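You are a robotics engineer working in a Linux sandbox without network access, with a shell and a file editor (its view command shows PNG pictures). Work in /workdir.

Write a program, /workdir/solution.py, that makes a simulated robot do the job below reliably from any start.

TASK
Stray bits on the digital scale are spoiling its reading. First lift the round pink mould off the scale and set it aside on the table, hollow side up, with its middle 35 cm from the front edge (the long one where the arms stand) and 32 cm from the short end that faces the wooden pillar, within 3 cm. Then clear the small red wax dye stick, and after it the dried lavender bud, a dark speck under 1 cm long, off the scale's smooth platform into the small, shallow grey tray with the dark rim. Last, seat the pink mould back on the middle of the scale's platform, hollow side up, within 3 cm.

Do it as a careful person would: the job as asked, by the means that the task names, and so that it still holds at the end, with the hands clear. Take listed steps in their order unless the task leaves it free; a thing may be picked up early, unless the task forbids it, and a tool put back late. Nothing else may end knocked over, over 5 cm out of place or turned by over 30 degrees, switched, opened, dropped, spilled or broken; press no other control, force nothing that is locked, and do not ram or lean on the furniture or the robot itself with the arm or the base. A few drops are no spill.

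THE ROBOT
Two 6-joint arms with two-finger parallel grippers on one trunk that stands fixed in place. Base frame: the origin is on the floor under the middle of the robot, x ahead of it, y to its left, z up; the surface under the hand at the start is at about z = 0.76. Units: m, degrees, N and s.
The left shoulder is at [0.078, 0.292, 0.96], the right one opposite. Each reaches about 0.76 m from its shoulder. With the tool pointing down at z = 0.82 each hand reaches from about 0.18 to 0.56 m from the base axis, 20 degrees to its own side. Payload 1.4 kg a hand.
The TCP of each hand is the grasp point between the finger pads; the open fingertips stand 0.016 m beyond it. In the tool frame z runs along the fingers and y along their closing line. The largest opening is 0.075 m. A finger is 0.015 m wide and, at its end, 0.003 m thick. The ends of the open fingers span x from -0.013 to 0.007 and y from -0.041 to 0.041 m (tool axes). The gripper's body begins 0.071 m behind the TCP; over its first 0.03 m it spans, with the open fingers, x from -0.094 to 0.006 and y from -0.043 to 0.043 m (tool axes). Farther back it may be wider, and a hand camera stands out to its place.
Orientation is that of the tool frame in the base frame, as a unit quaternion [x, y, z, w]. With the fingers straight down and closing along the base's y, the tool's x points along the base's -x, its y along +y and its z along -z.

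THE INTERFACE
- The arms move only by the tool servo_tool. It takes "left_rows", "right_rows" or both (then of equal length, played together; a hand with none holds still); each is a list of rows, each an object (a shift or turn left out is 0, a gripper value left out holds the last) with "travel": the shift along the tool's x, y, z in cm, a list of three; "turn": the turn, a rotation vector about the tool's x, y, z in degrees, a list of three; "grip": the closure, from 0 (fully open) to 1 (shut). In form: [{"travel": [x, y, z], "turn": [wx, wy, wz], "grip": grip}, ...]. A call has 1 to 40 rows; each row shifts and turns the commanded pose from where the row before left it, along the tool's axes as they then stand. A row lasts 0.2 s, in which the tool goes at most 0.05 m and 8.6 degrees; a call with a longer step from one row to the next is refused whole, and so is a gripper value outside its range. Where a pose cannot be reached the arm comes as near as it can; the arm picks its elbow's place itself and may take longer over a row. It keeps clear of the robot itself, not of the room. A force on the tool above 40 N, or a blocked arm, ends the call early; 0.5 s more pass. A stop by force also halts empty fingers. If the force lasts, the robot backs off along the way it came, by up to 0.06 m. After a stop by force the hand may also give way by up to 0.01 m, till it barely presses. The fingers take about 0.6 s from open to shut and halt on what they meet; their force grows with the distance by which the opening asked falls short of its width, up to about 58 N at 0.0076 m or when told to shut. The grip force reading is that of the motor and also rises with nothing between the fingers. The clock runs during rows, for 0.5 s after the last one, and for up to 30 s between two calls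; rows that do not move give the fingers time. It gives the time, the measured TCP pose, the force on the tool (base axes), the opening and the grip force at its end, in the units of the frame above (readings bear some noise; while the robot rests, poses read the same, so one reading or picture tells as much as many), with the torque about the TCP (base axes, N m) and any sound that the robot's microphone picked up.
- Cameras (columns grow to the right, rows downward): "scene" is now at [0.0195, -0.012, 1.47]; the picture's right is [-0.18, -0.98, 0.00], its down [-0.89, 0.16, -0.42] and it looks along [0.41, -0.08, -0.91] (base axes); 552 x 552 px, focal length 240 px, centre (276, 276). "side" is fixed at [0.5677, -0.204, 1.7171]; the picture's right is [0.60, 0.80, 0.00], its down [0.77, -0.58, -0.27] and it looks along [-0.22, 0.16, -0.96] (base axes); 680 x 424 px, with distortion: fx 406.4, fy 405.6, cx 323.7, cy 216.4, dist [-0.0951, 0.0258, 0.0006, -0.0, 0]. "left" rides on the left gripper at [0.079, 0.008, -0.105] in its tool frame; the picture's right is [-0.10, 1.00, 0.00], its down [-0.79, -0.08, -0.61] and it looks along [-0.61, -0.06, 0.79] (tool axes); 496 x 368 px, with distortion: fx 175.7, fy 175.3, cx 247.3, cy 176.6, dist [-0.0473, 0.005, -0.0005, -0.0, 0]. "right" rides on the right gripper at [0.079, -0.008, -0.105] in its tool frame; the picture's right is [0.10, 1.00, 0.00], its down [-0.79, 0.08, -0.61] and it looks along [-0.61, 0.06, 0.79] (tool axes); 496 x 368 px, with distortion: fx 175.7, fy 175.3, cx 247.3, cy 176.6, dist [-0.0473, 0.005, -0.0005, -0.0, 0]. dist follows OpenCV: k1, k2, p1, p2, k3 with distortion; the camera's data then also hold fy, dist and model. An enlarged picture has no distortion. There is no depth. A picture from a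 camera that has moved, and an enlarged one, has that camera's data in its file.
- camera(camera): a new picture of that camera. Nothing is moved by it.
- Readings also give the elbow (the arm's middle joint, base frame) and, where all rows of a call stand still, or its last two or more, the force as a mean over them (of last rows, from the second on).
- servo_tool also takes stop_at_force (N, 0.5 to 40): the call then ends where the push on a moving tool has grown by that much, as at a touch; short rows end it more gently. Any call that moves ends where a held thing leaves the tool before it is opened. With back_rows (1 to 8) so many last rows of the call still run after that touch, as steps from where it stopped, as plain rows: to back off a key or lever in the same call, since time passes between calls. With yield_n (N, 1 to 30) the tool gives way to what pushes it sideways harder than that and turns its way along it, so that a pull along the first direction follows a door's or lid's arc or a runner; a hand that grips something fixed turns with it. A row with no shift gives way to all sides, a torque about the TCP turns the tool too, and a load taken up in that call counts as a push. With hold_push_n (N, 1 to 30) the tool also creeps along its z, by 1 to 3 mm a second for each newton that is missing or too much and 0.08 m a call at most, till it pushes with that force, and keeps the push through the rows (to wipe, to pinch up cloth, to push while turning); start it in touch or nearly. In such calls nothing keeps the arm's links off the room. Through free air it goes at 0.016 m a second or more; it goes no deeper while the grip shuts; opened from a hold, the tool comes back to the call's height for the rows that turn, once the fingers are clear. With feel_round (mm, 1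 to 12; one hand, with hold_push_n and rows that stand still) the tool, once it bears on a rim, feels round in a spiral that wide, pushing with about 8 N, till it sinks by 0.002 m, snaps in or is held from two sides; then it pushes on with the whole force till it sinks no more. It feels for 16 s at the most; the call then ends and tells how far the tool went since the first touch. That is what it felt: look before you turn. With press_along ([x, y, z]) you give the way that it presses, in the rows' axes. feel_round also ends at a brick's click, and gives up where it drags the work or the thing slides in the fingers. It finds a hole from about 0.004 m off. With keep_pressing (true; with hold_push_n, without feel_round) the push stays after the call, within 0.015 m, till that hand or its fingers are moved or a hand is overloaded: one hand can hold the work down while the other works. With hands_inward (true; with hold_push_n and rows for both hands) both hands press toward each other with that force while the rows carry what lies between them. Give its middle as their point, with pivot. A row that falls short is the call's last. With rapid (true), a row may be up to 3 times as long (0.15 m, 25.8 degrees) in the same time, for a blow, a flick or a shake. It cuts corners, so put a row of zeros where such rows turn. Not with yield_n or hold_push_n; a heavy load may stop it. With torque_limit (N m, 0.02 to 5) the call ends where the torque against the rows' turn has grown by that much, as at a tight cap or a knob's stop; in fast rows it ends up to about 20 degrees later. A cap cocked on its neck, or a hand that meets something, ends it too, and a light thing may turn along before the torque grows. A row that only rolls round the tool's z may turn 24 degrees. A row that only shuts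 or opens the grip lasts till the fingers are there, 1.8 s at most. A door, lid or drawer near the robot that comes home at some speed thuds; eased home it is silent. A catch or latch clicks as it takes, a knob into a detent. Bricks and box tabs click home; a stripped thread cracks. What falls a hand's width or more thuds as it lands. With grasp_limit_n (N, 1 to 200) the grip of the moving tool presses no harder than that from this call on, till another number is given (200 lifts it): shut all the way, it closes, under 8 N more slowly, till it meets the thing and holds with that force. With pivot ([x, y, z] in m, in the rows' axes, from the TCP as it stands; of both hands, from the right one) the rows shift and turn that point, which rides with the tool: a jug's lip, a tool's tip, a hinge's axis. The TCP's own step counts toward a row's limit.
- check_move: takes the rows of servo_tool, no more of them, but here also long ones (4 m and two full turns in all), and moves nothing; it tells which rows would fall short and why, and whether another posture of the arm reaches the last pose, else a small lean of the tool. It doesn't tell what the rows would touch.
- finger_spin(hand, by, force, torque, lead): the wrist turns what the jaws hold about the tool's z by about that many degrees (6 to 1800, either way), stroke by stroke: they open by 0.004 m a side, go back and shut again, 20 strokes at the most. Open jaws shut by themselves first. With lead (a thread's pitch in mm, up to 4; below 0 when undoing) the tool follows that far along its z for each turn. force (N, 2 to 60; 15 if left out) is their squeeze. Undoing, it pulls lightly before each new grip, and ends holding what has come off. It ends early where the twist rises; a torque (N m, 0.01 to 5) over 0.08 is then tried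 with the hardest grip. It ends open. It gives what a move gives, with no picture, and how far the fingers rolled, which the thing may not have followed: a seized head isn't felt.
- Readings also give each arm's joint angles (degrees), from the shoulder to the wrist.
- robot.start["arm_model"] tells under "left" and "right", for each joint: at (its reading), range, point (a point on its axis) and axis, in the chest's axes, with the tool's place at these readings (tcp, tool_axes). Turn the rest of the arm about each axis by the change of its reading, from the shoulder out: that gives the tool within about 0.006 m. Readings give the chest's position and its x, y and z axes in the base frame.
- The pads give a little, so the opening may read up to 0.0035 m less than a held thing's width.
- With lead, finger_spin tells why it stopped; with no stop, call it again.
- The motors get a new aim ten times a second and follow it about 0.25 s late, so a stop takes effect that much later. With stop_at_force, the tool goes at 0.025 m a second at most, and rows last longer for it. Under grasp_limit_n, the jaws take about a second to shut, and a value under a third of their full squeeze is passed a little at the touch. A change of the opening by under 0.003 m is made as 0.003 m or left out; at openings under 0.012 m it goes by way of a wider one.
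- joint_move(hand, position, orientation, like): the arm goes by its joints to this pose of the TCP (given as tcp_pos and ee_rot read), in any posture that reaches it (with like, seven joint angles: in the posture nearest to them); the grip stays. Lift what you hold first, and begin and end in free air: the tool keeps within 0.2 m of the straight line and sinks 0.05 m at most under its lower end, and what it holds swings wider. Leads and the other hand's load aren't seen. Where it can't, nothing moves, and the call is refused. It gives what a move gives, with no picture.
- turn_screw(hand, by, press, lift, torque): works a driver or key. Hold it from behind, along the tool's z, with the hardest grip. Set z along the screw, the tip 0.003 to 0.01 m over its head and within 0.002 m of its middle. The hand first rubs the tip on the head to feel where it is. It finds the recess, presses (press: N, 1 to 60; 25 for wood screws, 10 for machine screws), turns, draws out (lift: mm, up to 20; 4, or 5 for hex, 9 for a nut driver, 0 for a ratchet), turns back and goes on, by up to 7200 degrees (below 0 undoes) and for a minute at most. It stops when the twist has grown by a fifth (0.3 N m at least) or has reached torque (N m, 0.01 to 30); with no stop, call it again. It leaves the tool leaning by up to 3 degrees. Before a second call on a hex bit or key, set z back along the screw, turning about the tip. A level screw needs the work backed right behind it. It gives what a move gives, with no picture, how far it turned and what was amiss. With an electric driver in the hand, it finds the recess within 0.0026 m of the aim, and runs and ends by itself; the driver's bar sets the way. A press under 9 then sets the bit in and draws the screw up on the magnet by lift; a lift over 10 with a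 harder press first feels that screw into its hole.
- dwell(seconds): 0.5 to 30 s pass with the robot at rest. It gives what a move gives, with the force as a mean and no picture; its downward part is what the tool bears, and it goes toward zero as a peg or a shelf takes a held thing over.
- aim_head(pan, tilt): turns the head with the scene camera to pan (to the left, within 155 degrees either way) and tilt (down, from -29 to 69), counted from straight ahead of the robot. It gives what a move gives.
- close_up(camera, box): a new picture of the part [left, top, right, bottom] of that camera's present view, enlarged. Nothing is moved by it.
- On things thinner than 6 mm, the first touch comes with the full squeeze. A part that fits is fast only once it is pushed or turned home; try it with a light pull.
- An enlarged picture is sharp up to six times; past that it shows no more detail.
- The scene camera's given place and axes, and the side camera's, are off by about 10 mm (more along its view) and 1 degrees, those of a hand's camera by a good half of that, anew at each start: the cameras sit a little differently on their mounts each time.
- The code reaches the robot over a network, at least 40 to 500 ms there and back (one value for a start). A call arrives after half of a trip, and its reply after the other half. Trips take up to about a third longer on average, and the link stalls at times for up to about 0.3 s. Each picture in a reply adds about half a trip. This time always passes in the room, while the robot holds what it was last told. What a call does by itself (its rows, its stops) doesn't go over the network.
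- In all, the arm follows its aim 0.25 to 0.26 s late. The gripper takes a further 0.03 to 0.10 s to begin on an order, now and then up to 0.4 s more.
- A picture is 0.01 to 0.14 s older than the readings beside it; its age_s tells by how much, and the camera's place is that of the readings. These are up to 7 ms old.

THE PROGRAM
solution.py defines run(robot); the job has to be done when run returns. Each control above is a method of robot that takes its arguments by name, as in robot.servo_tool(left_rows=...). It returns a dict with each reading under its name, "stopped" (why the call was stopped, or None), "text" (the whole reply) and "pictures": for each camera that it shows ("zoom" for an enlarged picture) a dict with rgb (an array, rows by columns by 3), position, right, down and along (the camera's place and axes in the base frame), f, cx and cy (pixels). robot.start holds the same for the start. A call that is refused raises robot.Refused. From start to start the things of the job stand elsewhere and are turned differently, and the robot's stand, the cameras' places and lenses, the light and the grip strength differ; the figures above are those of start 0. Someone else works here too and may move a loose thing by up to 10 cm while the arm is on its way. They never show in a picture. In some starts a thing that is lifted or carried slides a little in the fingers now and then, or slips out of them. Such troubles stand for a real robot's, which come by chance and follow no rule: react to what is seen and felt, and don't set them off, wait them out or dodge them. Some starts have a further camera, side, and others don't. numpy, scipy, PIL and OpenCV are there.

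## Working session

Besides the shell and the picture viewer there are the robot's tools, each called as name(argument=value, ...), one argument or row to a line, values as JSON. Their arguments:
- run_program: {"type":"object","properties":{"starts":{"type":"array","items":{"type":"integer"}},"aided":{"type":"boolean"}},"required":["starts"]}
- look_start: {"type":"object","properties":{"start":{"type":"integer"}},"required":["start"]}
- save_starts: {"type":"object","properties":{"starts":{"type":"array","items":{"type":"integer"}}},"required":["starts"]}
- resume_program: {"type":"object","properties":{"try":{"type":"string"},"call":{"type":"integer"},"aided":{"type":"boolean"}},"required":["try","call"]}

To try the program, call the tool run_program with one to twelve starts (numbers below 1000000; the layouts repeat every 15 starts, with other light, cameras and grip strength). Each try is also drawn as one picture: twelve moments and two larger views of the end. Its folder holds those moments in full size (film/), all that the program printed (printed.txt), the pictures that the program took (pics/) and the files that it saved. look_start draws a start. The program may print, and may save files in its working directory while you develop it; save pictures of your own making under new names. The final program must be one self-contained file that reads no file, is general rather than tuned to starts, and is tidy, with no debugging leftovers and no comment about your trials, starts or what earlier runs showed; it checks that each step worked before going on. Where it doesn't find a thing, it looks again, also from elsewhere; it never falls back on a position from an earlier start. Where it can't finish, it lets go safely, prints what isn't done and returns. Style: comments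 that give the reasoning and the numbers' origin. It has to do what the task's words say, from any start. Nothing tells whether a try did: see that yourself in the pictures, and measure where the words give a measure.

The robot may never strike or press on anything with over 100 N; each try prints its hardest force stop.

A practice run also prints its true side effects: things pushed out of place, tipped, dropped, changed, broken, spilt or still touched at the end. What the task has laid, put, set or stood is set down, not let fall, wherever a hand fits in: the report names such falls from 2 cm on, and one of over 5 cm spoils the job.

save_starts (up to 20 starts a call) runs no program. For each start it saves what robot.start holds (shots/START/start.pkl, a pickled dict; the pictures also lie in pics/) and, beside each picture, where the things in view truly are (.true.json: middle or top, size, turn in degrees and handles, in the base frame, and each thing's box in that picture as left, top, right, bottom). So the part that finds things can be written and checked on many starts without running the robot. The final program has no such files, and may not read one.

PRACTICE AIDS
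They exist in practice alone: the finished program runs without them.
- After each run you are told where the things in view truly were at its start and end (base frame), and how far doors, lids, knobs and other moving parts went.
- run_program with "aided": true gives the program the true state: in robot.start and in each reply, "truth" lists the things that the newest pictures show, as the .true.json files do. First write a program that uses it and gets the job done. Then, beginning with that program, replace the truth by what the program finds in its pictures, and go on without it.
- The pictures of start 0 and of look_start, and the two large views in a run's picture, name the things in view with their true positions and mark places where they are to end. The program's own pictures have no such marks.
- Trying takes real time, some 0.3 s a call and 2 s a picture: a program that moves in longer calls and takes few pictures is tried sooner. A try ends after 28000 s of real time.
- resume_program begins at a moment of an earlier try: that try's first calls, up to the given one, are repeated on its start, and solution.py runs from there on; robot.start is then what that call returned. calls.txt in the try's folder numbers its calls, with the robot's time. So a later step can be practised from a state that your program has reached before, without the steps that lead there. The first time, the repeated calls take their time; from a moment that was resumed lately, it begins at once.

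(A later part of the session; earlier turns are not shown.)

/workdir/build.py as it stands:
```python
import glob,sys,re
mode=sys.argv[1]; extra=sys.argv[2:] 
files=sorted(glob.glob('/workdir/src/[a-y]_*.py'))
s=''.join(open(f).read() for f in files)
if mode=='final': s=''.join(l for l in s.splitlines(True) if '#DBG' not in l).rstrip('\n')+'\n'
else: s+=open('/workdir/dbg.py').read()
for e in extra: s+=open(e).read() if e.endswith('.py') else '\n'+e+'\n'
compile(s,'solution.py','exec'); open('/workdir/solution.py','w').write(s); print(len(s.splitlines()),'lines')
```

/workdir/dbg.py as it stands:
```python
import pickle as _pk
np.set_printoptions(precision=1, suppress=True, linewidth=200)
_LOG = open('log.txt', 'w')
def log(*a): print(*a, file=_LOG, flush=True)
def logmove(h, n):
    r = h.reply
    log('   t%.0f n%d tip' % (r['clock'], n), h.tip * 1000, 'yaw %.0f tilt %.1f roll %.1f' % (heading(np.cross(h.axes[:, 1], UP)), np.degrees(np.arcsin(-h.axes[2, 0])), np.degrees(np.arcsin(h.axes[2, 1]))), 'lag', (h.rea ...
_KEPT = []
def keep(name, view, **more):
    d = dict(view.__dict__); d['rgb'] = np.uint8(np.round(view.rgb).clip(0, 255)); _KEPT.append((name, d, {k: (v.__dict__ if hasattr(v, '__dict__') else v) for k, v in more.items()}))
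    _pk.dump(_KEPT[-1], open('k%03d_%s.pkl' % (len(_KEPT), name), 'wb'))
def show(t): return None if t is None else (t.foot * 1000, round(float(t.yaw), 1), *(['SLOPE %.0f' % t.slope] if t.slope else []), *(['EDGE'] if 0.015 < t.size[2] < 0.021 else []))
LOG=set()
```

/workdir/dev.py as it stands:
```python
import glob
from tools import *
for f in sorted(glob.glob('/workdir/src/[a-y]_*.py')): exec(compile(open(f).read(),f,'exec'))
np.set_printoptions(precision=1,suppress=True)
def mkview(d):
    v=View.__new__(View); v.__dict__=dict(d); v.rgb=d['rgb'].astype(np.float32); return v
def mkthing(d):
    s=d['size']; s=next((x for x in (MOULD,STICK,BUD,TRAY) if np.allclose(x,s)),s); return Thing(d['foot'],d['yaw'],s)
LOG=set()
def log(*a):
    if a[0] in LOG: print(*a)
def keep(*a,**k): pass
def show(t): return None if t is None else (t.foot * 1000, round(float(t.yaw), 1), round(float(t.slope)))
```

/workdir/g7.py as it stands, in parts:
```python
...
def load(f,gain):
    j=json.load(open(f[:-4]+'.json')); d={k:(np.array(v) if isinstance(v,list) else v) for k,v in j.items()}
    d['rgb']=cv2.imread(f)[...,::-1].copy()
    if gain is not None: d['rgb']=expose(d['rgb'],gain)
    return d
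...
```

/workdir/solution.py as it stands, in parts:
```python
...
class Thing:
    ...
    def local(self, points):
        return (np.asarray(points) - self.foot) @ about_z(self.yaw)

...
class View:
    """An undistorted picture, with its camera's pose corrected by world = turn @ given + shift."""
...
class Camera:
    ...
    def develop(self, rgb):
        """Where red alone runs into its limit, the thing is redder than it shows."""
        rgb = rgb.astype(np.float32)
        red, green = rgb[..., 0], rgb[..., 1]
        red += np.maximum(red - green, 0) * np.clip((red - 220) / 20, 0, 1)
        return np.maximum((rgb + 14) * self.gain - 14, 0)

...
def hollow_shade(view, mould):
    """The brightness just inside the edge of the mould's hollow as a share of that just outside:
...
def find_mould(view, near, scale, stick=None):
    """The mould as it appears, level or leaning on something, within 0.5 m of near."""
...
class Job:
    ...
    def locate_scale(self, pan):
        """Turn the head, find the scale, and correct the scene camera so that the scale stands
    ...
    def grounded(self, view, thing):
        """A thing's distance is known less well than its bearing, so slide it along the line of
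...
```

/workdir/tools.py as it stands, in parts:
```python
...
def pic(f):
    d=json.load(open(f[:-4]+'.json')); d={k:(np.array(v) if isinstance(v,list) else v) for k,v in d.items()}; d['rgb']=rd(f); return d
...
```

run_program(
  starts=[55,1010,1013,1017,1023,1026],
  aided=true,
)

```text
start 55: the program ran to its end; ended at 322 s after 184 calls; force stops 0; side effects: none; picture: runs/037_start55/film.png
truly, at the start (base frame, m): seven-petal silicone mould middle [0.4, 0.108, 0.812], turned -90.0 degrees; white desk top top [0.39, -0.25, 0.76], turned -90.0 degrees; wax dye stick middle [0.425, 0.013, 0.807], turned -90.0 degrees; small weighing tray top [0.442, -0.253, 0.763], turned -63.0 degrees; scale platform top [0.4, 0.068, 0.801], turned -90.0 degrees; small weighing tray middle [0.442, -0.253, 0.766], turned -63.0 degrees; tare button middle [0.35, -0.046, 0.783], slid to -0.0 (shut 0.0, open 0.002); scale power button middle [0.456, -0.045, 0.784], slid to -0.0 (shut 0.0, open 0.002); digital scale middle [0.4, 0.052, 0.78], turned 0.0 degrees; blue hand fan rotor middle [0.659, -0.215, 0.803], turned to 0.0 degrees (shut 0.0, open 360.0); blue hand fan middle [0.661, -0.254, 0.792], turned -87.0 degrees; lockable drawer middle [0.344, -0.067, 0.64], slid to 0.0 (shut 0.0, open 0.33); black hand fan rotor middle [0.712, -0.209, 0.844], turned to 0.0 degrees (shut 0.0, open 360.0); black hand fan middle [0.701, -0.258, 0.831], turned -103.0 degrees; stick box middle [0.659, -0.327, 0.775], turned -90.0 degrees; slotted basket middle [0.681, -0.288, 0.795], turned -90.0 degrees
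truly, at the end (base frame, m): seven-petal silicone mould middle [0.403, 0.069, 0.812], turned -91.0 degrees; white desk top top [0.39, -0.25, 0.76], turned -90.0 degrees; wax dye stick middle [0.447, -0.257, 0.77], turned -62.0 degrees; small weighing tray top [0.443, -0.255, 0.763], turned -63.0 degrees; dried lavender bud middle [0.406, -0.256, 0.765], turned -64.0 degrees; scale platform top [0.4, 0.068, 0.801], turned -90.0 degrees; wax blossom middle [0.485, 0.611, 0.767], turned -95.0 degrees; wax rose middle [0.55, 0.365, 0.775], turned -90.0 degrees; wax pumpkin middle [0.482, 0.649, 0.771], turned -102.0 degrees; wax star middle [0.536, 0.606, 0.765], turned -93.0 degrees; small weighing tray middle [0.443, -0.255, 0.766], turned -63.0 degrees; wax daisy middle [0.486, 0.691, 0.765], turned -84.0 degrees; wax medallion middle [0.537, 0.66, 0.766], turned -99.0 degrees; wax bear middle [0.588, 0.612, 0.77], turned -79.0 degrees; small wax daisy middle [0.529, 0.699, 0.765], turned -96.0 degrees; wax leaf middle [0.486, 0.738, 0.765], turned -103.0 degrees
truly, parts that move: tare button slides from 0 (shut) to 2 (open) mm: -0 at the start, -0 to -0 on the way, -0 at the end; scale power button slides from 0 (shut) to 2 (open) mm: -0 at the start, -0 to -0 on the way, -0 at the end; blue hand fan rotor turns from 0 (shut) to 360 (open) degrees: 0 at the start, 0 to 0 on the way, 0 at the end; lockable drawer slides from 0 (shut) to 330 (open) mm: 0 at the start, 0 to 0 on the way, 0 at the end; black hand fan rotor turns from 0 (shut) to 360 (open) degrees: 0 at the start, 0 to 0 on the way, 0 at the end
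All is done.

start 1010: the program ran to its end; ended at 314 s after 214 calls; force stops 0; side effects: none; picture: runs/037_start1010/film.png
truly, at the start (base frame, m): seven-petal silicone mould middle [0.4, 0.108, 0.812], turned -90.0 degrees; white desk top top [0.39, -0.25, 0.76], turned -90.0 degrees; wax dye stick middle [0.425, 0.013, 0.807], turned -90.0 degrees; small weighing tray top [0.309, -0.225, 0.763], turned 81.0 degrees; scale platform top [0.4, 0.068, 0.801], turned -90.0 degrees; small weighing tray middle [0.309, -0.225, 0.766], turned 81.0 degrees; wax blossom middle [0.485, 0.611, 0.767], turned -95.0 degrees; wax pumpkin middle [0.482, 0.649, 0.771], turned -102.0 degrees; tare button middle [0.35, -0.046, 0.783], slid to -0.0 (shut 0.0, open 0.002); wax star middle [0.536, 0.606, 0.765], turned -93.0 degrees; wax rose middle [0.55, 0.365, 0.775], turned -90.0 degrees; scale power button middle [0.456, -0.045, 0.784], slid to -0.0 (shut 0.0, open 0.002); wax daisy middle [0.486, 0.691, 0.765], turned -84.0 degrees; wax medallion middle [0.536, 0.66, 0.766], turned -99.0 degrees; wax bear middle [0.588, 0.612, 0.77], turned -79.0 degrees; small wax daisy middle [0.529, 0.699, 0.765], turned -96.0 degrees
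truly, at the end (base frame, m): seven-petal silicone mould middle [0.403, 0.071, 0.812], turned -91.0 degrees; white desk top top [0.39, -0.25, 0.76], turned -90.0 degrees; wax dye stick middle [0.312, -0.221, 0.77], turned -99.0 degrees; small weighing tray top [0.305, -0.226, 0.763], turned 80.0 degrees; dried lavender bud middle [0.271, -0.23, 0.765], turned 81.0 degrees; scale platform top [0.401, 0.068, 0.801], turned -90.0 degrees; small weighing tray middle [0.305, -0.226, 0.766], turned 80.0 degrees; wax blossom middle [0.485, 0.611, 0.767], turned -95.0 degrees; wax rose middle [0.55, 0.365, 0.775], turned -90.0 degrees; wax pumpkin middle [0.482, 0.649, 0.771], turned -102.0 degrees; wax daisy middle [0.486, 0.691, 0.765], turned -84.0 degrees; wax medallion middle [0.536, 0.66, 0.766], turned -99.0 degrees; wax bear middle [0.588, 0.612, 0.77], turned -79.0 degrees; small wax daisy middle [0.529, 0.699, 0.765], turned -96.0 degrees; wax leaf middle [0.486, 0.738, 0.765], turned -103.0 degrees; drawer key middle [0.671, 0.416, 0.762], turned -70.0 degrees
truly, parts that move: tare button slides from 0 (shut) to 2 (open) mm: -0 at the start, -0 to -0 on the way, -0 at the end; scale power button slides from 0 (shut) to 2 (open) mm: -0 at the start, -0 to -0 on the way, -0 at the end; blue hand fan rotor turns from 0 (shut) to 360 (open) degrees: 0 at the start, 0 to 0 on the way, 0 at the end; black hand fan rotor turns from 0 (shut) to 360 (open) degrees: 0 at the start, 0 to 0 on the way, 0 at the end
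Looking again, as a move ended early: stopped in row 8 (right hand): the held thing left the tool; the commanded pose is now the measured one.
All is done.

start 1013: the program ran to its end; ended at 347 s after 217 calls; force stops 0; side effects: none; picture: runs/037_start1013/film.png
truly, at the start (base frame, m): seven-petal silicone mould middle [0.45, 0.058, 0.812], turned -90.0 degrees; white desk top top [0.44, -0.3, 0.76], turned -90.0 degrees; wax dye stick middle [0.475, -0.037, 0.807], turned -90.0 degrees; small weighing tray top [0.475, -0.217, 0.763], turned 143.0 degrees; scale platform top [0.45, 0.018, 0.801], turned -90.0 degrees; tare button middle [0.4, -0.096, 0.783], slid to -0.0 (shut 0.0, open 0.002); small weighing tray middle [0.475, -0.217, 0.766], turned 143.0 degrees; scale power button middle [0.506, -0.095, 0.784], slid to -0.0 (shut 0.0, open 0.002); wax blossom middle [0.535, 0.561, 0.767], turned -95.0 degrees; digital scale middle [0.45, 0.002, 0.78], turned 0.0 degrees; wax pumpkin middle [0.532, 0.599, 0.771], turned -102.0 degrees; wax star middle [0.586, 0.556, 0.765], turned -93.0 degrees; wax daisy middle [0.536, 0.641, 0.765], turned -84.0 degrees; lockable drawer middle [0.394, -0.117, 0.64], slid to 0.0 (shut 0.0, open 0.33); wax medallion middle [0.587, 0.61, 0.766], turned -99.0 degrees; wax rose middle [0.6, 0.315, 0.775], turned -90.0 degrees
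truly, at the end (base frame, m): seven-petal silicone mould middle [0.454, 0.019, 0.812], turned -93.0 degrees; white desk top top [0.44, -0.3, 0.76], turned -90.0 degrees; wax dye stick middle [0.478, -0.224, 0.77], turned -39.0 degrees; small weighing tray top [0.469, -0.228, 0.763], turned 143.0 degrees; dried lavender bud middle [0.431, -0.245, 0.765], turned 144.0 degrees; scale platform top [0.45, 0.018, 0.801], turned -90.0 degrees; wax blossom middle [0.535, 0.561, 0.767], turned -95.0 degrees; wax star middle [0.586, 0.556, 0.765], turned -93.0 degrees; wax daisy middle [0.536, 0.641, 0.765], turned -84.0 degrees; wax rose middle [0.6, 0.315, 0.775], turned -90.0 degrees; small weighing tray middle [0.469, -0.228, 0.766], turned 143.0 degrees; wax leaf middle [0.536, 0.688, 0.765], turned -103.0 degrees; drawer lock middle [0.246, -0.12, 0.712], turned to -0.0 degrees (shut 0.0, open 90.0); wax bear middle [0.638, 0.562, 0.77], turned -79.0 degrees; wax peony middle [0.636, 0.603, 0.77], turned -110.0 degrees; tare button middle [0.4, -0.096, 0.783], slid to -0.0 (shut 0.0, open 0.002)
truly, parts that move: tare button slides from 0 (shut) to 2 (open) mm: -0 at the start, -0 to -0 on the way, -0 at the end; scale power button slides from 0 (shut) to 2 (open) mm: -0 at the start, -0 to -0 on the way, -0 at the end; lockable drawer slides from 0 (shut) to 330 (open) mm: 0 at the start, 0 to 0 on the way, 0 at the end; blue hand fan rotor turns from 0 (shut) to 360 (open) degrees: 0 at the start, 0 to 0 on the way, 0 at the end; black hand fan rotor turns from 0 (shut) to 360 (open) degrees: 0 at the start, 0 to 0 on the way, 0 at the end; drawer lock turns from 0 (shut) to 90 (open) degrees: -0 at the start, -0 to -0 on the way, -0 at the end
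All is done.

start 1017: the program ran to its end; ended at 275 s after 186 calls; force stops 0; side effects: none; picture: runs/037_start1017/film.png
truly, at the start (base frame, m): seven-petal silicone mould middle [0.4, 0.058, 0.812], turned -90.0 degrees; white desk top top [0.39, -0.3, 0.76], turned -90.0 degrees; wax dye stick middle [0.425, -0.037, 0.807], turned -90.0 degrees; small weighing tray top [0.379, -0.19, 0.763], turned -20.0 degrees; scale platform top [0.4, 0.018, 0.801], turned -90.0 degrees; wax blossom middle [0.485, 0.561, 0.767], turned -95.0 degrees; tare button middle [0.35, -0.096, 0.783], slid to -0.0 (shut 0.0, open 0.002); wax pumpkin middle [0.482, 0.599, 0.771], turned -102.0 degrees; small weighing tray middle [0.379, -0.19, 0.766], turned -20.0 degrees; wax star middle [0.536, 0.556, 0.765], turned -93.0 degrees; wax daisy middle [0.486, 0.641, 0.765], turned -84.0 degrees; scale power button middle [0.456, -0.095, 0.784], slid to -0.0 (shut 0.0, open 0.002); wax medallion middle [0.537, 0.61, 0.766], turned -99.0 degrees; wax rose middle [0.55, 0.315, 0.775], turned -90.0 degrees; wax bear middle [0.588, 0.562, 0.77], turned -79.0 degrees; small wax daisy middle [0.529, 0.649, 0.765], turned -96.0 degrees
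truly, at the end (base frame, m): seven-petal silicone mould middle [0.404, 0.021, 0.812], turned -91.0 degrees; white desk top top [0.39, -0.3, 0.76], turned -90.0 degrees; wax dye stick middle [0.381, -0.193, 0.77], turned -20.0 degrees; small weighing tray top [0.377, -0.193, 0.763], turned -22.0 degrees; dried lavender bud middle [0.348, -0.216, 0.765], turned -111.0 degrees; scale platform top [0.4, 0.018, 0.801], turned -90.0 degrees; wax blossom middle [0.485, 0.561, 0.767], turned -95.0 degrees; wax pumpkin middle [0.482, 0.599, 0.771], turned -102.0 degrees; wax star middle [0.536, 0.556, 0.765], turned -93.0 degrees; wax daisy middle [0.486, 0.641, 0.765], turned -84.0 degrees; wax rose middle [0.55, 0.315, 0.775], turned -90.0 degrees; small weighing tray middle [0.377, -0.193, 0.766], turned -22.0 degrees; wax leaf middle [0.486, 0.688, 0.765], turned -103.0 degrees; small wax daisy middle [0.529, 0.649, 0.765], turned -96.0 degrees; wax bear middle [0.588, 0.562, 0.77], turned -79.0 degrees; wax peony middle [0.586, 0.603, 0.77], turned -110.0 degrees
truly, parts that move: tare button slides from 0 (shut) to 2 (open) mm: -0 at the start, -0 to -0 on the way, -0 at the end; scale power button slides from 0 (shut) to 2 (open) mm: -0 at the start, -0 to -0 on the way, -0 at the end; blue hand fan rotor turns from 0 (shut) to 360 (open) degrees: 0 at the start, 0 to 0 on the way, 0 at the end; lockable drawer slides from 0 (shut) to 330 (open) mm: 0 at the start, 0 to 0 on the way, 0 at the end; black hand fan rotor turns from 0 (shut) to 360 (open) degrees: 0 at the start, 0 to 0 on the way, 0 at the end; blue hand fan button slides from 0 (shut) to 2 (open) mm: -0 at the start, -0 to -0 on the way, -0 at the end
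All is done.

start 1023: the program ran to its end; ended at 366 s after 215 calls; force stops 0; side effects: none; picture: runs/037_start1023/film.png
truly, at the start (base frame, m): seven-petal silicone mould middle [0.35, 0.158, 0.812], turned -90.0 degrees; white desk top top [0.34, -0.2, 0.76], turned -90.0 degrees; wax dye stick middle [0.375, 0.063, 0.807], turned -90.0 degrees; small weighing tray top [0.456, -0.185, 0.763], turned -153.0 degrees; scale platform top [0.35, 0.118, 0.801], turned -90.0 degrees; small weighing tray middle [0.456, -0.185, 0.766], turned -153.0 degrees; tare button middle [0.3, 0.004, 0.783], slid to -0.0 (shut 0.0, open 0.002); scale power button middle [0.406, 0.005, 0.784], slid to -0.0 (shut 0.0, open 0.002); blue hand fan rotor middle [0.609, -0.165, 0.803], turned to 0.0 degrees (shut 0.0, open 360.0); blue hand fan middle [0.611, -0.204, 0.792], turned -87.0 degrees; wax rose middle [0.5, 0.415, 0.775], turned -90.0 degrees; stick box middle [0.609, -0.277, 0.775], turned -90.0 degrees; small five-petal silicone mould middle [0.609, -0.308, 0.798], turned -90.0 degrees; black hand fan middle [0.651, -0.208, 0.831], turned -103.0 degrees; slotted basket middle [0.631, -0.238, 0.795], turned -90.0 degrees; black hand fan rotor middle [0.662, -0.159, 0.844], turned to 0.0 degrees (shut 0.0, open 360.0)
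truly, at the end (base frame, m): seven-petal silicone mould middle [0.352, 0.119, 0.812], turned -92.0 degrees; white desk top top [0.34, -0.2, 0.76], turned -90.0 degrees; wax dye stick middle [0.458, -0.187, 0.77], turned -155.0 degrees; small weighing tray top [0.453, -0.186, 0.763], turned -151.0 degrees; dried lavender bud middle [0.421, -0.173, 0.765], turned -150.0 degrees; scale platform top [0.35, 0.118, 0.801], turned -90.0 degrees; wax rose middle [0.5, 0.415, 0.775], turned -90.0 degrees; wax blossom middle [0.435, 0.661, 0.767], turned -95.0 degrees; wax star middle [0.486, 0.656, 0.765], turned -93.0 degrees; wax pumpkin middle [0.432, 0.699, 0.771], turned -102.0 degrees; drawer key middle [0.622, 0.465, 0.762], turned -70.0 degrees; wax bear middle [0.538, 0.662, 0.77], turned -79.0 degrees; wax medallion middle [0.487, 0.71, 0.766], turned -99.0 degrees; wax daisy middle [0.436, 0.741, 0.765], turned -84.0 degrees; large fresh five-petal wax flower middle [0.6, 0.285, 0.778], turned -90.0 degrees; five-petal silicone mould middle [0.6, 0.285, 0.777], turned -90.0 degrees
truly, parts that move: tare button slides from 0 (shut) to 2 (open) mm: -0 at the start, -0 to -0 on the way, -0 at the end; scale power button slides from 0 (shut) to 2 (open) mm: -0 at the start, -0 to -0 on the way, -0 at the end; blue hand fan rotor turns from 0 (shut) to 360 (open) degrees: 0 at the start, 0 to 0 on the way, 0 at the end; black hand fan rotor turns from 0 (shut) to 360 (open) degrees: 0 at the start, 0 to 0 on the way, 0 at the end; black hand fan button slides from 0 (shut) to 2 (open) mm: -0 at the start, -0 to -0 on the way, -0 at the end; blue hand fan button slides from 0 (shut) to 2 (open) mm: -0 at the start, -0 to -0 on the way, -0 at the end
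All is done.

start 1026: the program ran to its end; ended at 393 s after 218 calls; force stops 0; side effects: none; picture: runs/037_start1026/film.png
truly, at the start (base frame, m): seven-petal silicone mould middle [0.35, 0.158, 0.812], turned -90.0 degrees; white desk top top [0.34, -0.2, 0.76], turned -90.0 degrees; wax dye stick middle [0.375, 0.063, 0.807], turned -90.0 degrees; small weighing tray top [0.381, -0.177, 0.763], turned -140.0 degrees; scale platform top [0.35, 0.118, 0.801], turned -90.0 degrees; digital scale middle [0.35, 0.102, 0.78], turned 0.0 degrees; tare button middle [0.3, 0.004, 0.783], slid to -0.0 (shut 0.0, open 0.002); small weighing tray middle [0.381, -0.177, 0.766], turned -140.0 degrees; scale power button middle [0.406, 0.005, 0.784], slid to -0.0 (shut 0.0, open 0.002); blue hand fan rotor middle [0.609, -0.165, 0.803], turned to 0.0 degrees (shut 0.0, open 360.0); blue hand fan middle [0.611, -0.204, 0.792], turned -87.0 degrees; steel tray middle [0.575, 0.235, 0.769], turned -90.0 degrees; black hand fan rotor middle [0.662, -0.159, 0.844], turned to 0.0 degrees (shut 0.0, open 360.0); black hand fan middle [0.651, -0.208, 0.831], turned -103.0 degrees; modelling tool middle [0.619, -0.029, 0.77], turned -84.0 degrees; large fresh five-petal wax flower middle [0.6, 0.285, 0.778], turned -90.0 degrees
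truly, at the end (base frame, m): seven-petal silicone mould middle [0.356, 0.123, 0.812], turned -87.0 degrees; white desk top top [0.34, -0.2, 0.76], turned -90.0 degrees; wax dye stick middle [0.386, -0.185, 0.77], turned -139.0 degrees; small weighing tray top [0.38, -0.18, 0.763], turned -139.0 degrees; dried lavender bud middle [0.341, -0.171, 0.765], turned -136.0 degrees; scale platform top [0.351, 0.118, 0.801], turned -90.0 degrees; wax rose middle [0.5, 0.415, 0.775], turned -90.0 degrees; wax blossom middle [0.435, 0.661, 0.767], turned -95.0 degrees; wax star middle [0.486, 0.656, 0.765], turned -93.0 degrees; wax pumpkin middle [0.432, 0.699, 0.771], turned -102.0 degrees; small weighing tray middle [0.38, -0.18, 0.766], turned -139.0 degrees; drawer key middle [0.622, 0.465, 0.762], turned -70.0 degrees; wax bear middle [0.538, 0.662, 0.77], turned -79.0 degrees; wax medallion middle [0.487, 0.71, 0.766], turned -99.0 degrees; wax daisy middle [0.436, 0.741, 0.765], turned -84.0 degrees; large fresh five-petal wax flower middle [0.6, 0.285, 0.778], turned -90.0 degrees
truly, parts that move: tare button slides from 0 (shut) to 2 (open) mm: -0 at the start, -0 to -0 on the way, -0 at the end; scale power button slides from 0 (shut) to 2 (open) mm: -0 at the start, -0 to -0 on the way, -0 at the end; blue hand fan rotor turns from 0 (shut) to 360 (open) degrees: 0 at the start, 0 to 0 on the way, 0 at the end; black hand fan rotor turns from 0 (shut) to 360 (open) degrees: 0 at the start, 0 to 0 on the way, 0 at the end; black hand fan button slides from 0 (shut) to 2 (open) mm: -0 at the start, -0 to -0 on the way, -0 at the end
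All is done.
```

```bash
cd /workdir && for d in runs/037*; do echo $d; grep -h -E "SPOT|align|search|TROUBLE|^==|inspect tray" $d/log.txt | sed 's/array//g; s/  */ /g' | cut -c1-120 | tail -n +3; done
```

```text
runs/037_start1010
== clear the stick into the tray
 inspect tray (([ 307.3, -246.5, 760. ]), -10.4) was (([ 306.2, -246. , 760. ]), -10.3)
 align (([ 306.4, -251.9, 760. ]), -9.9) known (([ 304. , -248.7, 760. ]), -10.2)
 search stick (([ 311.6, -242.1, 764. ]), 170.4)
== clear the bud into the tray
 inspect tray (([ 308.7, -248.8, 760. ]), -9.8) was (([ 304. , -248.7, 760. ]), -10.2)
 align (([ 303.7, -250.2, 760. ]), -11.0) known (([ 302.2, -246.8, 760. ]), -10.6)
 search bud None
 search bud (([ 270.3, -249.3, 763. ]), 77.2)
== seat the mould on the scale
TROUBLE a move ended early: stopped in row 8 (right hand): the held thing left the tool; the commanded pose is now the m
== see that stick and bud have stayed in the tray
 align (([ 304.6, -250.4, 760. ]), -9.7) known (([ 302.8, -246.7, 760. ]), -10.6)
 search stick (([ 311. , -239.9, 764.2]), 169.9)
 align (([ 303.1, -251.2, 760. ]), -10.7) known (([ 302.8, -246.7, 760. ]), -10.6)
 search bud None
 search bud (([ 271.2, -247.9, 763. ]), 79.4)
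runs/037_start1013
== clear the stick into the tray
 inspect tray (([ 474.2, -231.9, 760. ]), 52.1) was (([ 469. , -233.2, 760. ]), 51.1)
 align (([ 474.3, -233.7, 760. ]), 50.0) known (([ 469.4, -233.1, 760. ]), 51.0)
 search stick (([ 474.7, -229.7, 765.5]), 51.4)
== clear the bud into the tray
 inspect tray (([ 473.4, -232.8, 760. ]), 52.4) was (([ 469.4, -233.1, 760. ]), 51.0)
 align (([ 471. , -235.1, 760. ]), 53.9) known (([ 466.4, -236.2, 760. ]), 53.6)
 search bud None
 search bud None
 search bud None
 align (([ 470.9, -239.7, 760. ]), 53.9) known (([ 466.4, -236.2, 760. ]), 53.6)
 search bud None
 search bud None
 search bud None
 align (([ 471. , -237.1, 760. ]), 53.9) known (([ 466.4, -236.2, 760. ]), 53.6)
 search bud None
 search bud None
 search bud None
 align (([ 472.7, -236.7, 760. ]), 54.4) known (([ 466.4, -236.2, 760. ]), 53.6)
 search bud None
 search bud None
 search bud None
 align None known (([ 466.4, -236.2, 760. ]), 53.6)
 search bud None
 search bud None
 search bud None
 align None known (([ 466.4, -236.2, 760. ]), 53.6)
 search bud None
 search bud None
 search bud None
 align (([ 468.7, -238.9, 760. ]), 53.9) known (([ 466.4, -236.2, 760. ]), 53.6)
 search bud None
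 search bud None
 search bud None
 align (([ 471.7, -236.6, 760. ]), 53.5) known (([ 466.4, -236.2, 760. ]), 53.6)
 search bud None
 search bud (([ 428.5, -254. , 763. ]), 132.8)
== seat the mould on the scale
== see that stick and bud have stayed in the tray
 align (([ 468.8, -243.9, 760. ]), 52.0) known (([ 462.7, -244.3, 760. ]), 51.5)
 search stick (([ 472.6, -238.5, 764.9]), 50.2)
 align (([ 468.2, -244.2, 760. ]), 51.4) known (([ 462.7, -244.3, 760. ]), 51.5)
 search bud None
 search bud (([ 424.6, -262.6, 763. ]), 156.7)
runs/037_start1017
== clear the stick into the tray
 inspect tray (([ 378.2, -195.8, 760. ]), 70.5) was (([ 376.8, -191.5, 760. ]), 70.7)
 align (([ 380.4, -195.4, 760. ]), 70.5) known (([ 380.6, -193. , 760. ]), 70.9)
 search stick (([ 383.6, -190.8, 761.1]), 70.9)
== clear the bud into the tray
 inspect tray (([ 381.5, -196.4, 760. ]), 69.7) was (([ 380.6, -193. , 760. ]), 70.9)
 align (([ 376.2, -198.1, 760. ]), 68.5) known (([ 375.2, -193.9, 760. ]), 68.7)
 search bud None
 search bud (([ 348.6, -216.3, 763. ]), 68.7)
== seat the mould on the scale
== see that stick and bud have stayed in the tray
 align (([ 376. , -196.7, 760. ]), 68.7) known (([ 375.3, -193.9, 760. ]), 68.8)
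 search stick (([ 380.5, -191.3, 751.7]), 70.5)
 align (([ 377.2, -199.1, 760. ]), 68.0) known (([ 375.3, -193.9, 760. ]), 68.8)
 search bud None
 search bud (([ 347.8, -216.3, 763. ]), 65.6)
runs/037_start1023
== clear the stick into the tray
 inspect tray (([ 463.4, -178.7, 760. ]), -63.7) was (([ 460.3, -177.9, 760. ]), -63.4)
 align (([ 465.9, -181. , 760. ]), -63.4) known (([ 463.2, -177. , 760. ]), -63.9)
 search stick (([ 465.7, -175.9, 763. ]), 116.4)
== clear the bud into the tray
 inspect tray (([ 467.4, -182.8, 760. ]), -62.1) was (([ 463.2, -177. , 760. ]), -63.9)
 align (([ 461.7, -182.7, 760. ]), -60.1) known (([ 457.4, -179. , 760. ]), -60.7)
 search bud None
 search bud None
 search bud None
 align (([ 460.5, -181.6, 760. ]), -60.5) known (([ 457.4, -179. , 760. ]), -60.7)
 search bud None
 search bud None
 search bud None
 align (([ 461.8, -183. , 760. ]), -60.3) known (([ 457.4, -179. , 760. ]), -60.7)
 search bud None
 search bud None
 search bud None
 align (([ 460.5, -183. , 760. ]), -60.8) known (([ 457.4, -179. , 760. ]), -60.7)
 search bud None
 search bud None
 search bud None
 align None known (([ 457.4, -179. , 760. ]), -60.7)
 search bud None
 search bud None
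 search bud None
 align None known (([ 457.4, -179. , 760. ]), -60.7)
 search bud None
 search bud None
 search bud None
 align None known (([ 457.4, -179. , 760. ]), -60.7)
 search bud None
 search bud None
 search bud None
 align None known (([ 457.4, -179. , 760. ]), -60.7)
 search bud None
 search bud None
 search bud None
 align None known (([ 457.4, -179. , 760. ]), -60.7)
 search bud None
 search bud None
 search bud None
 align None known (([ 457.4, -179. , 760. ]), -60.7)
 search bud None
 search bud None
 search bud None
 align None known (([ 457.4, -179. , 760. ]), -60.7)
 search bud None
 search bud None
 search bud None
 align None known (([ 457.4, -179. , 760. ]), -60.7)
 search bud None
 search bud None
 search bud None
 align (([ 462.4, -184.6, 760. ]), -60.5) known (([ 457.4, -179. , 760. ]), -60.7)
 search bud None
 search bud (([ 424.6, -164.9, 763. ]), -138.8)
== seat the mould on the scale
== see that stick and bud have stayed in the tray
 align (([ 461.9, -184.3, 760. ]), -60.4) known (([ 457.4, -179. , 760. ]), -60.7)
 search stick (([ 463.1, -175.9, 763. ]), 114.9)
 align (([ 462.4, -182.8, 760. ]), -60.2) known (([ 457.4, -179. , 760. ]), -60.7)
 search bud None
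 search bud (([ 423.7, -165.5, 763. ]), -143.1)
runs/037_start1026
== clear the stick into the tray
 inspect tray (([ 368.3, -188.5, 760. ]), -51.7) was (([ 369.5, -184.5, 760. ]), -51.1)
 align (([ 370.4, -190.6, 760. ]), -49.9) known (([ 367.7, -185.8, 760. ]), -51.2)
 search stick (([ 372.6, -186.4, 763.8]), 129.0)
== clear the bud into the tray
 inspect tray (([ 368.4, -191.4, 760. ]), -48.2) was (([ 367.7, -185.8, 760. ]), -51.2)
 align (([ 370.9, -190.6, 760. ]), -48.1) known (([ 368.9, -187.5, 760. ]), -49.7)
 search bud None
 search bud None
 search bud None
 align (([ 368.6, -192.5, 760. ]), -47.7) known (([ 368.9, -187.5, 760. ]), -49.7)
 search bud None
 search bud None
 search bud None
 align (([ 371.6, -192.4, 760. ]), -48.3) known (([ 368.9, -187.5, 760. ]), -49.7)
 search bud None
 search bud None
 search bud None
 align (([ 368.3, -192.1, 760. ]), -49.0) known (([ 368.9, -187.5, 760. ]), -49.7)
 search bud None
 search bud None
 search bud None
 align None known (([ 368.9, -187.5, 760. ]), -49.7)
 search bud None
 search bud None
 search bud None
 align None known (([ 368.9, -187.5, 760. ]), -49.7)
 search bud None
 search bud None
 search bud None
 align None known (([ 368.9, -187.5, 760. ]), -49.7)
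 search bud None
 search bud None
 search bud None
 align (([ 372.1, -190.5, 760. ]), -48.2) known (([ 368.9, -187.5, 760. ]), -49.7)
 search bud None
 search bud None
 search bud None
 align None known (([ 368.9, -187.5, 760. ]), -49.7)
 search bud None
 search bud None
 search bud None
 align None known (([ 368.9, -187.5, 760. ]), -49.7)
 search bud None
 search bud None
 search bud None
 align None known (([ 368.9, -187.5, 760. ]), -49.7)
 search bud None
 search bud None
 search bud None
 align None known (([ 368.9, -187.5, 760. ]), -49.7)
 search bud None
 search bud None
 search bud None
 align (([ 373.5, -194.7, 760. ]), -49.1) known (([ 368.9, -187.5, 760. ]), -49.7)
 search bud None
 search bud None
 search bud None
 align (([ 372.7, -194.3, 760. ]), -46.9) known (([ 368.9, -187.5, 760. ]), -49.7)
 search bud None
 search bud None
 search bud None
 align (([ 369., -189., 760.]), -48.2) known (([ 368.9, -187.5, 760. ]), -49.7)
 search bud None
 search bud (([ 332.5, -179.2, 763. ]), -156.9)
== seat the mould on the scale
== see that stick and bud have stayed in the tray
 align (([ 371.6, -192.9, 760. ]), -48.5) known (([ 368.4, -187.9, 760. ]), -49.6)
 search stick (([ 374.7, -189.9, 764.9]), 130.6)
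 align (([ 370.7, -190.1, 760. ]), -48.3) known (([ 368.4, -187.9, 760. ]), -49.6)
 search bud None
 search bud None
 search bud None
 align (([ 368.4, -193. , 760. ]), -46.4) known (([ 368.4, -187.9, 760. ]), -49.6)
 search bud None
 search bud (([ 331.5, -179.3, 763. ]), 53.7)
runs/037_start55
== clear the stick into the tray
 inspect tray (([ 447.1, -242.8, 760. ]), 28.1) was (([ 443.6, -240.3, 760. ]), 27.1)
 align (([ 450. , -246.4, 760. ]), 27.8) known (([ 445.7, -241.3, 760. ]), 27.3)
 search stick (([ 450.5, -240.9, 762.2]), 28.2)
== clear the bud into the tray
 inspect tray (([ 453.6, -248.3, 760. ]), 26.8) was (([ 445.7, -241.3, 760. ]), 27.3)
 align (([ 450.6, -249.2, 760. ]), 27.8) known (([ 444.5, -242.5, 760. ]), 27.4)
 search bud None
 search bud (([ 408.6, -242. , 763. ]), 114.9)
== seat the mould on the scale
== see that stick and bud have stayed in the tray
 align (([ 450.2, -248.5, 760. ]), 27.9) known (([ 444.4, -242.5, 760. ]), 27.5)
 search stick (([ 450. , -241.7, 762.8]), 28.6)
 align (([ 450.5, -248.7, 760. ]), 28.1) known (([ 444.4, -242.5, 760. ]), 27.5)
 search bud None
 search bud (([ 408. , -241.6, 763. ]), 116.9)
```

```bash
cd /workdir && python build.py final && awk 'length>110{print FILENAME": "FNR": "length}' solution.py; grep -c DBG solution.py; cp solution.py final_038.py; rm -rf src_v7; cp -r src src_v7; md5sum solution.py
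cat > aside.py <<'E'
# measure where the mould was set aside, relative to the true goal (platform centre + (130,-188)), from a run's scene pictures
import sys
from dev import *
for run in sorted(glob.glob('runs/'+sys.argv[1]+'_*')):
    R=run+'/pics/'
    fs=[f for f in sorted(glob.glob(R+'*_zoom.png')) if cv2.imread(f).shape[0]>400]
    class Fake:
        start=load(1000); n=0; seq=list(fs)
        def camera(s,camera): return {'pictures':{camera:pic(R+('001_right.png' if camera=='right' else '002_scene.png' if not s.n else '008_scene.png'))}}
        def close_up(s,camera,box): return {'pictures':{'zoom':pic(s.seq.pop(0))}}
        def aim_head(s,**k): s.n=1
        def dwell(s,**k): pass
    job=Job(Fake()); job.locate_scale(0); out=[]
    f0=pic(fs[2])['f']
    for f in fs[2:]:
        p=pic(f)
        if abs(p['f']/f0-1)>0.08: continue
        p['rgb']=job.scene.develop(p['rgb']); v=View(p,*job.scene_fix)
        m=job.grounded(v,find_mould(v,job.scale.middle,job.scale))
        if m is None: out.append('?'); continue
        d=job.scale.local(m.foot)[:2]*1000+[0,-18.5]
        out.append('on(%d,%d)'%tuple(d) if m.foot[2]>0.79 else 'ASIDE err(%d,%d)%s'%(*(d-[130,-188]),'' if hollow_shade(v,m)<0.85 else ' FLIPPED'))
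    print(run[5:],' '.join(out))
E
python aside.py 036
```

```text
1840 lines
0
b94acf956f53866d80b0cfdce5b0a991  solution.py
036_start54 on(0,39) ASIDE err(-5,-2) ASIDE err(-5,-2) ASIDE err(-5,-2) on(6,2)
036_start55 on(0,39) ASIDE err(-4,-4) ASIDE err(-4,-4) ASIDE err(-4,-4) ASIDE err(-4,-4) ASIDE err(-4,-4) ASIDE err(-4,-4) on(4,0)
036_start56 on(0,39) ASIDE err(-7,-7) ASIDE err(-7,-7) ASIDE err(-7,-7) on(2,0)
036_start57 on(0,39) ASIDE err(0,-6) ASIDE err(0,-6) ASIDE err(0,-6) on(3,0)
036_start58 on(0,39) ASIDE err(4,0) ASIDE err(4,0) ASIDE err(4,0) on(4,0)
036_start59 on(0,39) ASIDE err(-2,-6) ASIDE err(-2,-6) ASIDE err(-2,-6) on(4,1)
036_start60 on(0,39) ASIDE err(-4,-9) ASIDE err(-5,-9) ASIDE err(-5,-9) on(1,0)
036_start61 on(0,39) ASIDE err(11,1) ASIDE err(11,1) ASIDE err(11,1) on(3,0)
036_start62 on(1,39) ASIDE err(5,-3) ASIDE err(5,-3) ASIDE err(5,-3) on(6,4)
036_start63 on(0,39) ASIDE err(5,0) ASIDE err(5,0) ASIDE err(5,0) ASIDE err(-45,-2) on(0,0)
036_start64 on(0,39) ASIDE err(2,-3) ASIDE err(2,-3) ASIDE err(2,-3) on(2,0)
036_start65 on(0,39) ASIDE err(2,0) ASIDE err(2,0) ASIDE err(2,0) on(4,3)
```

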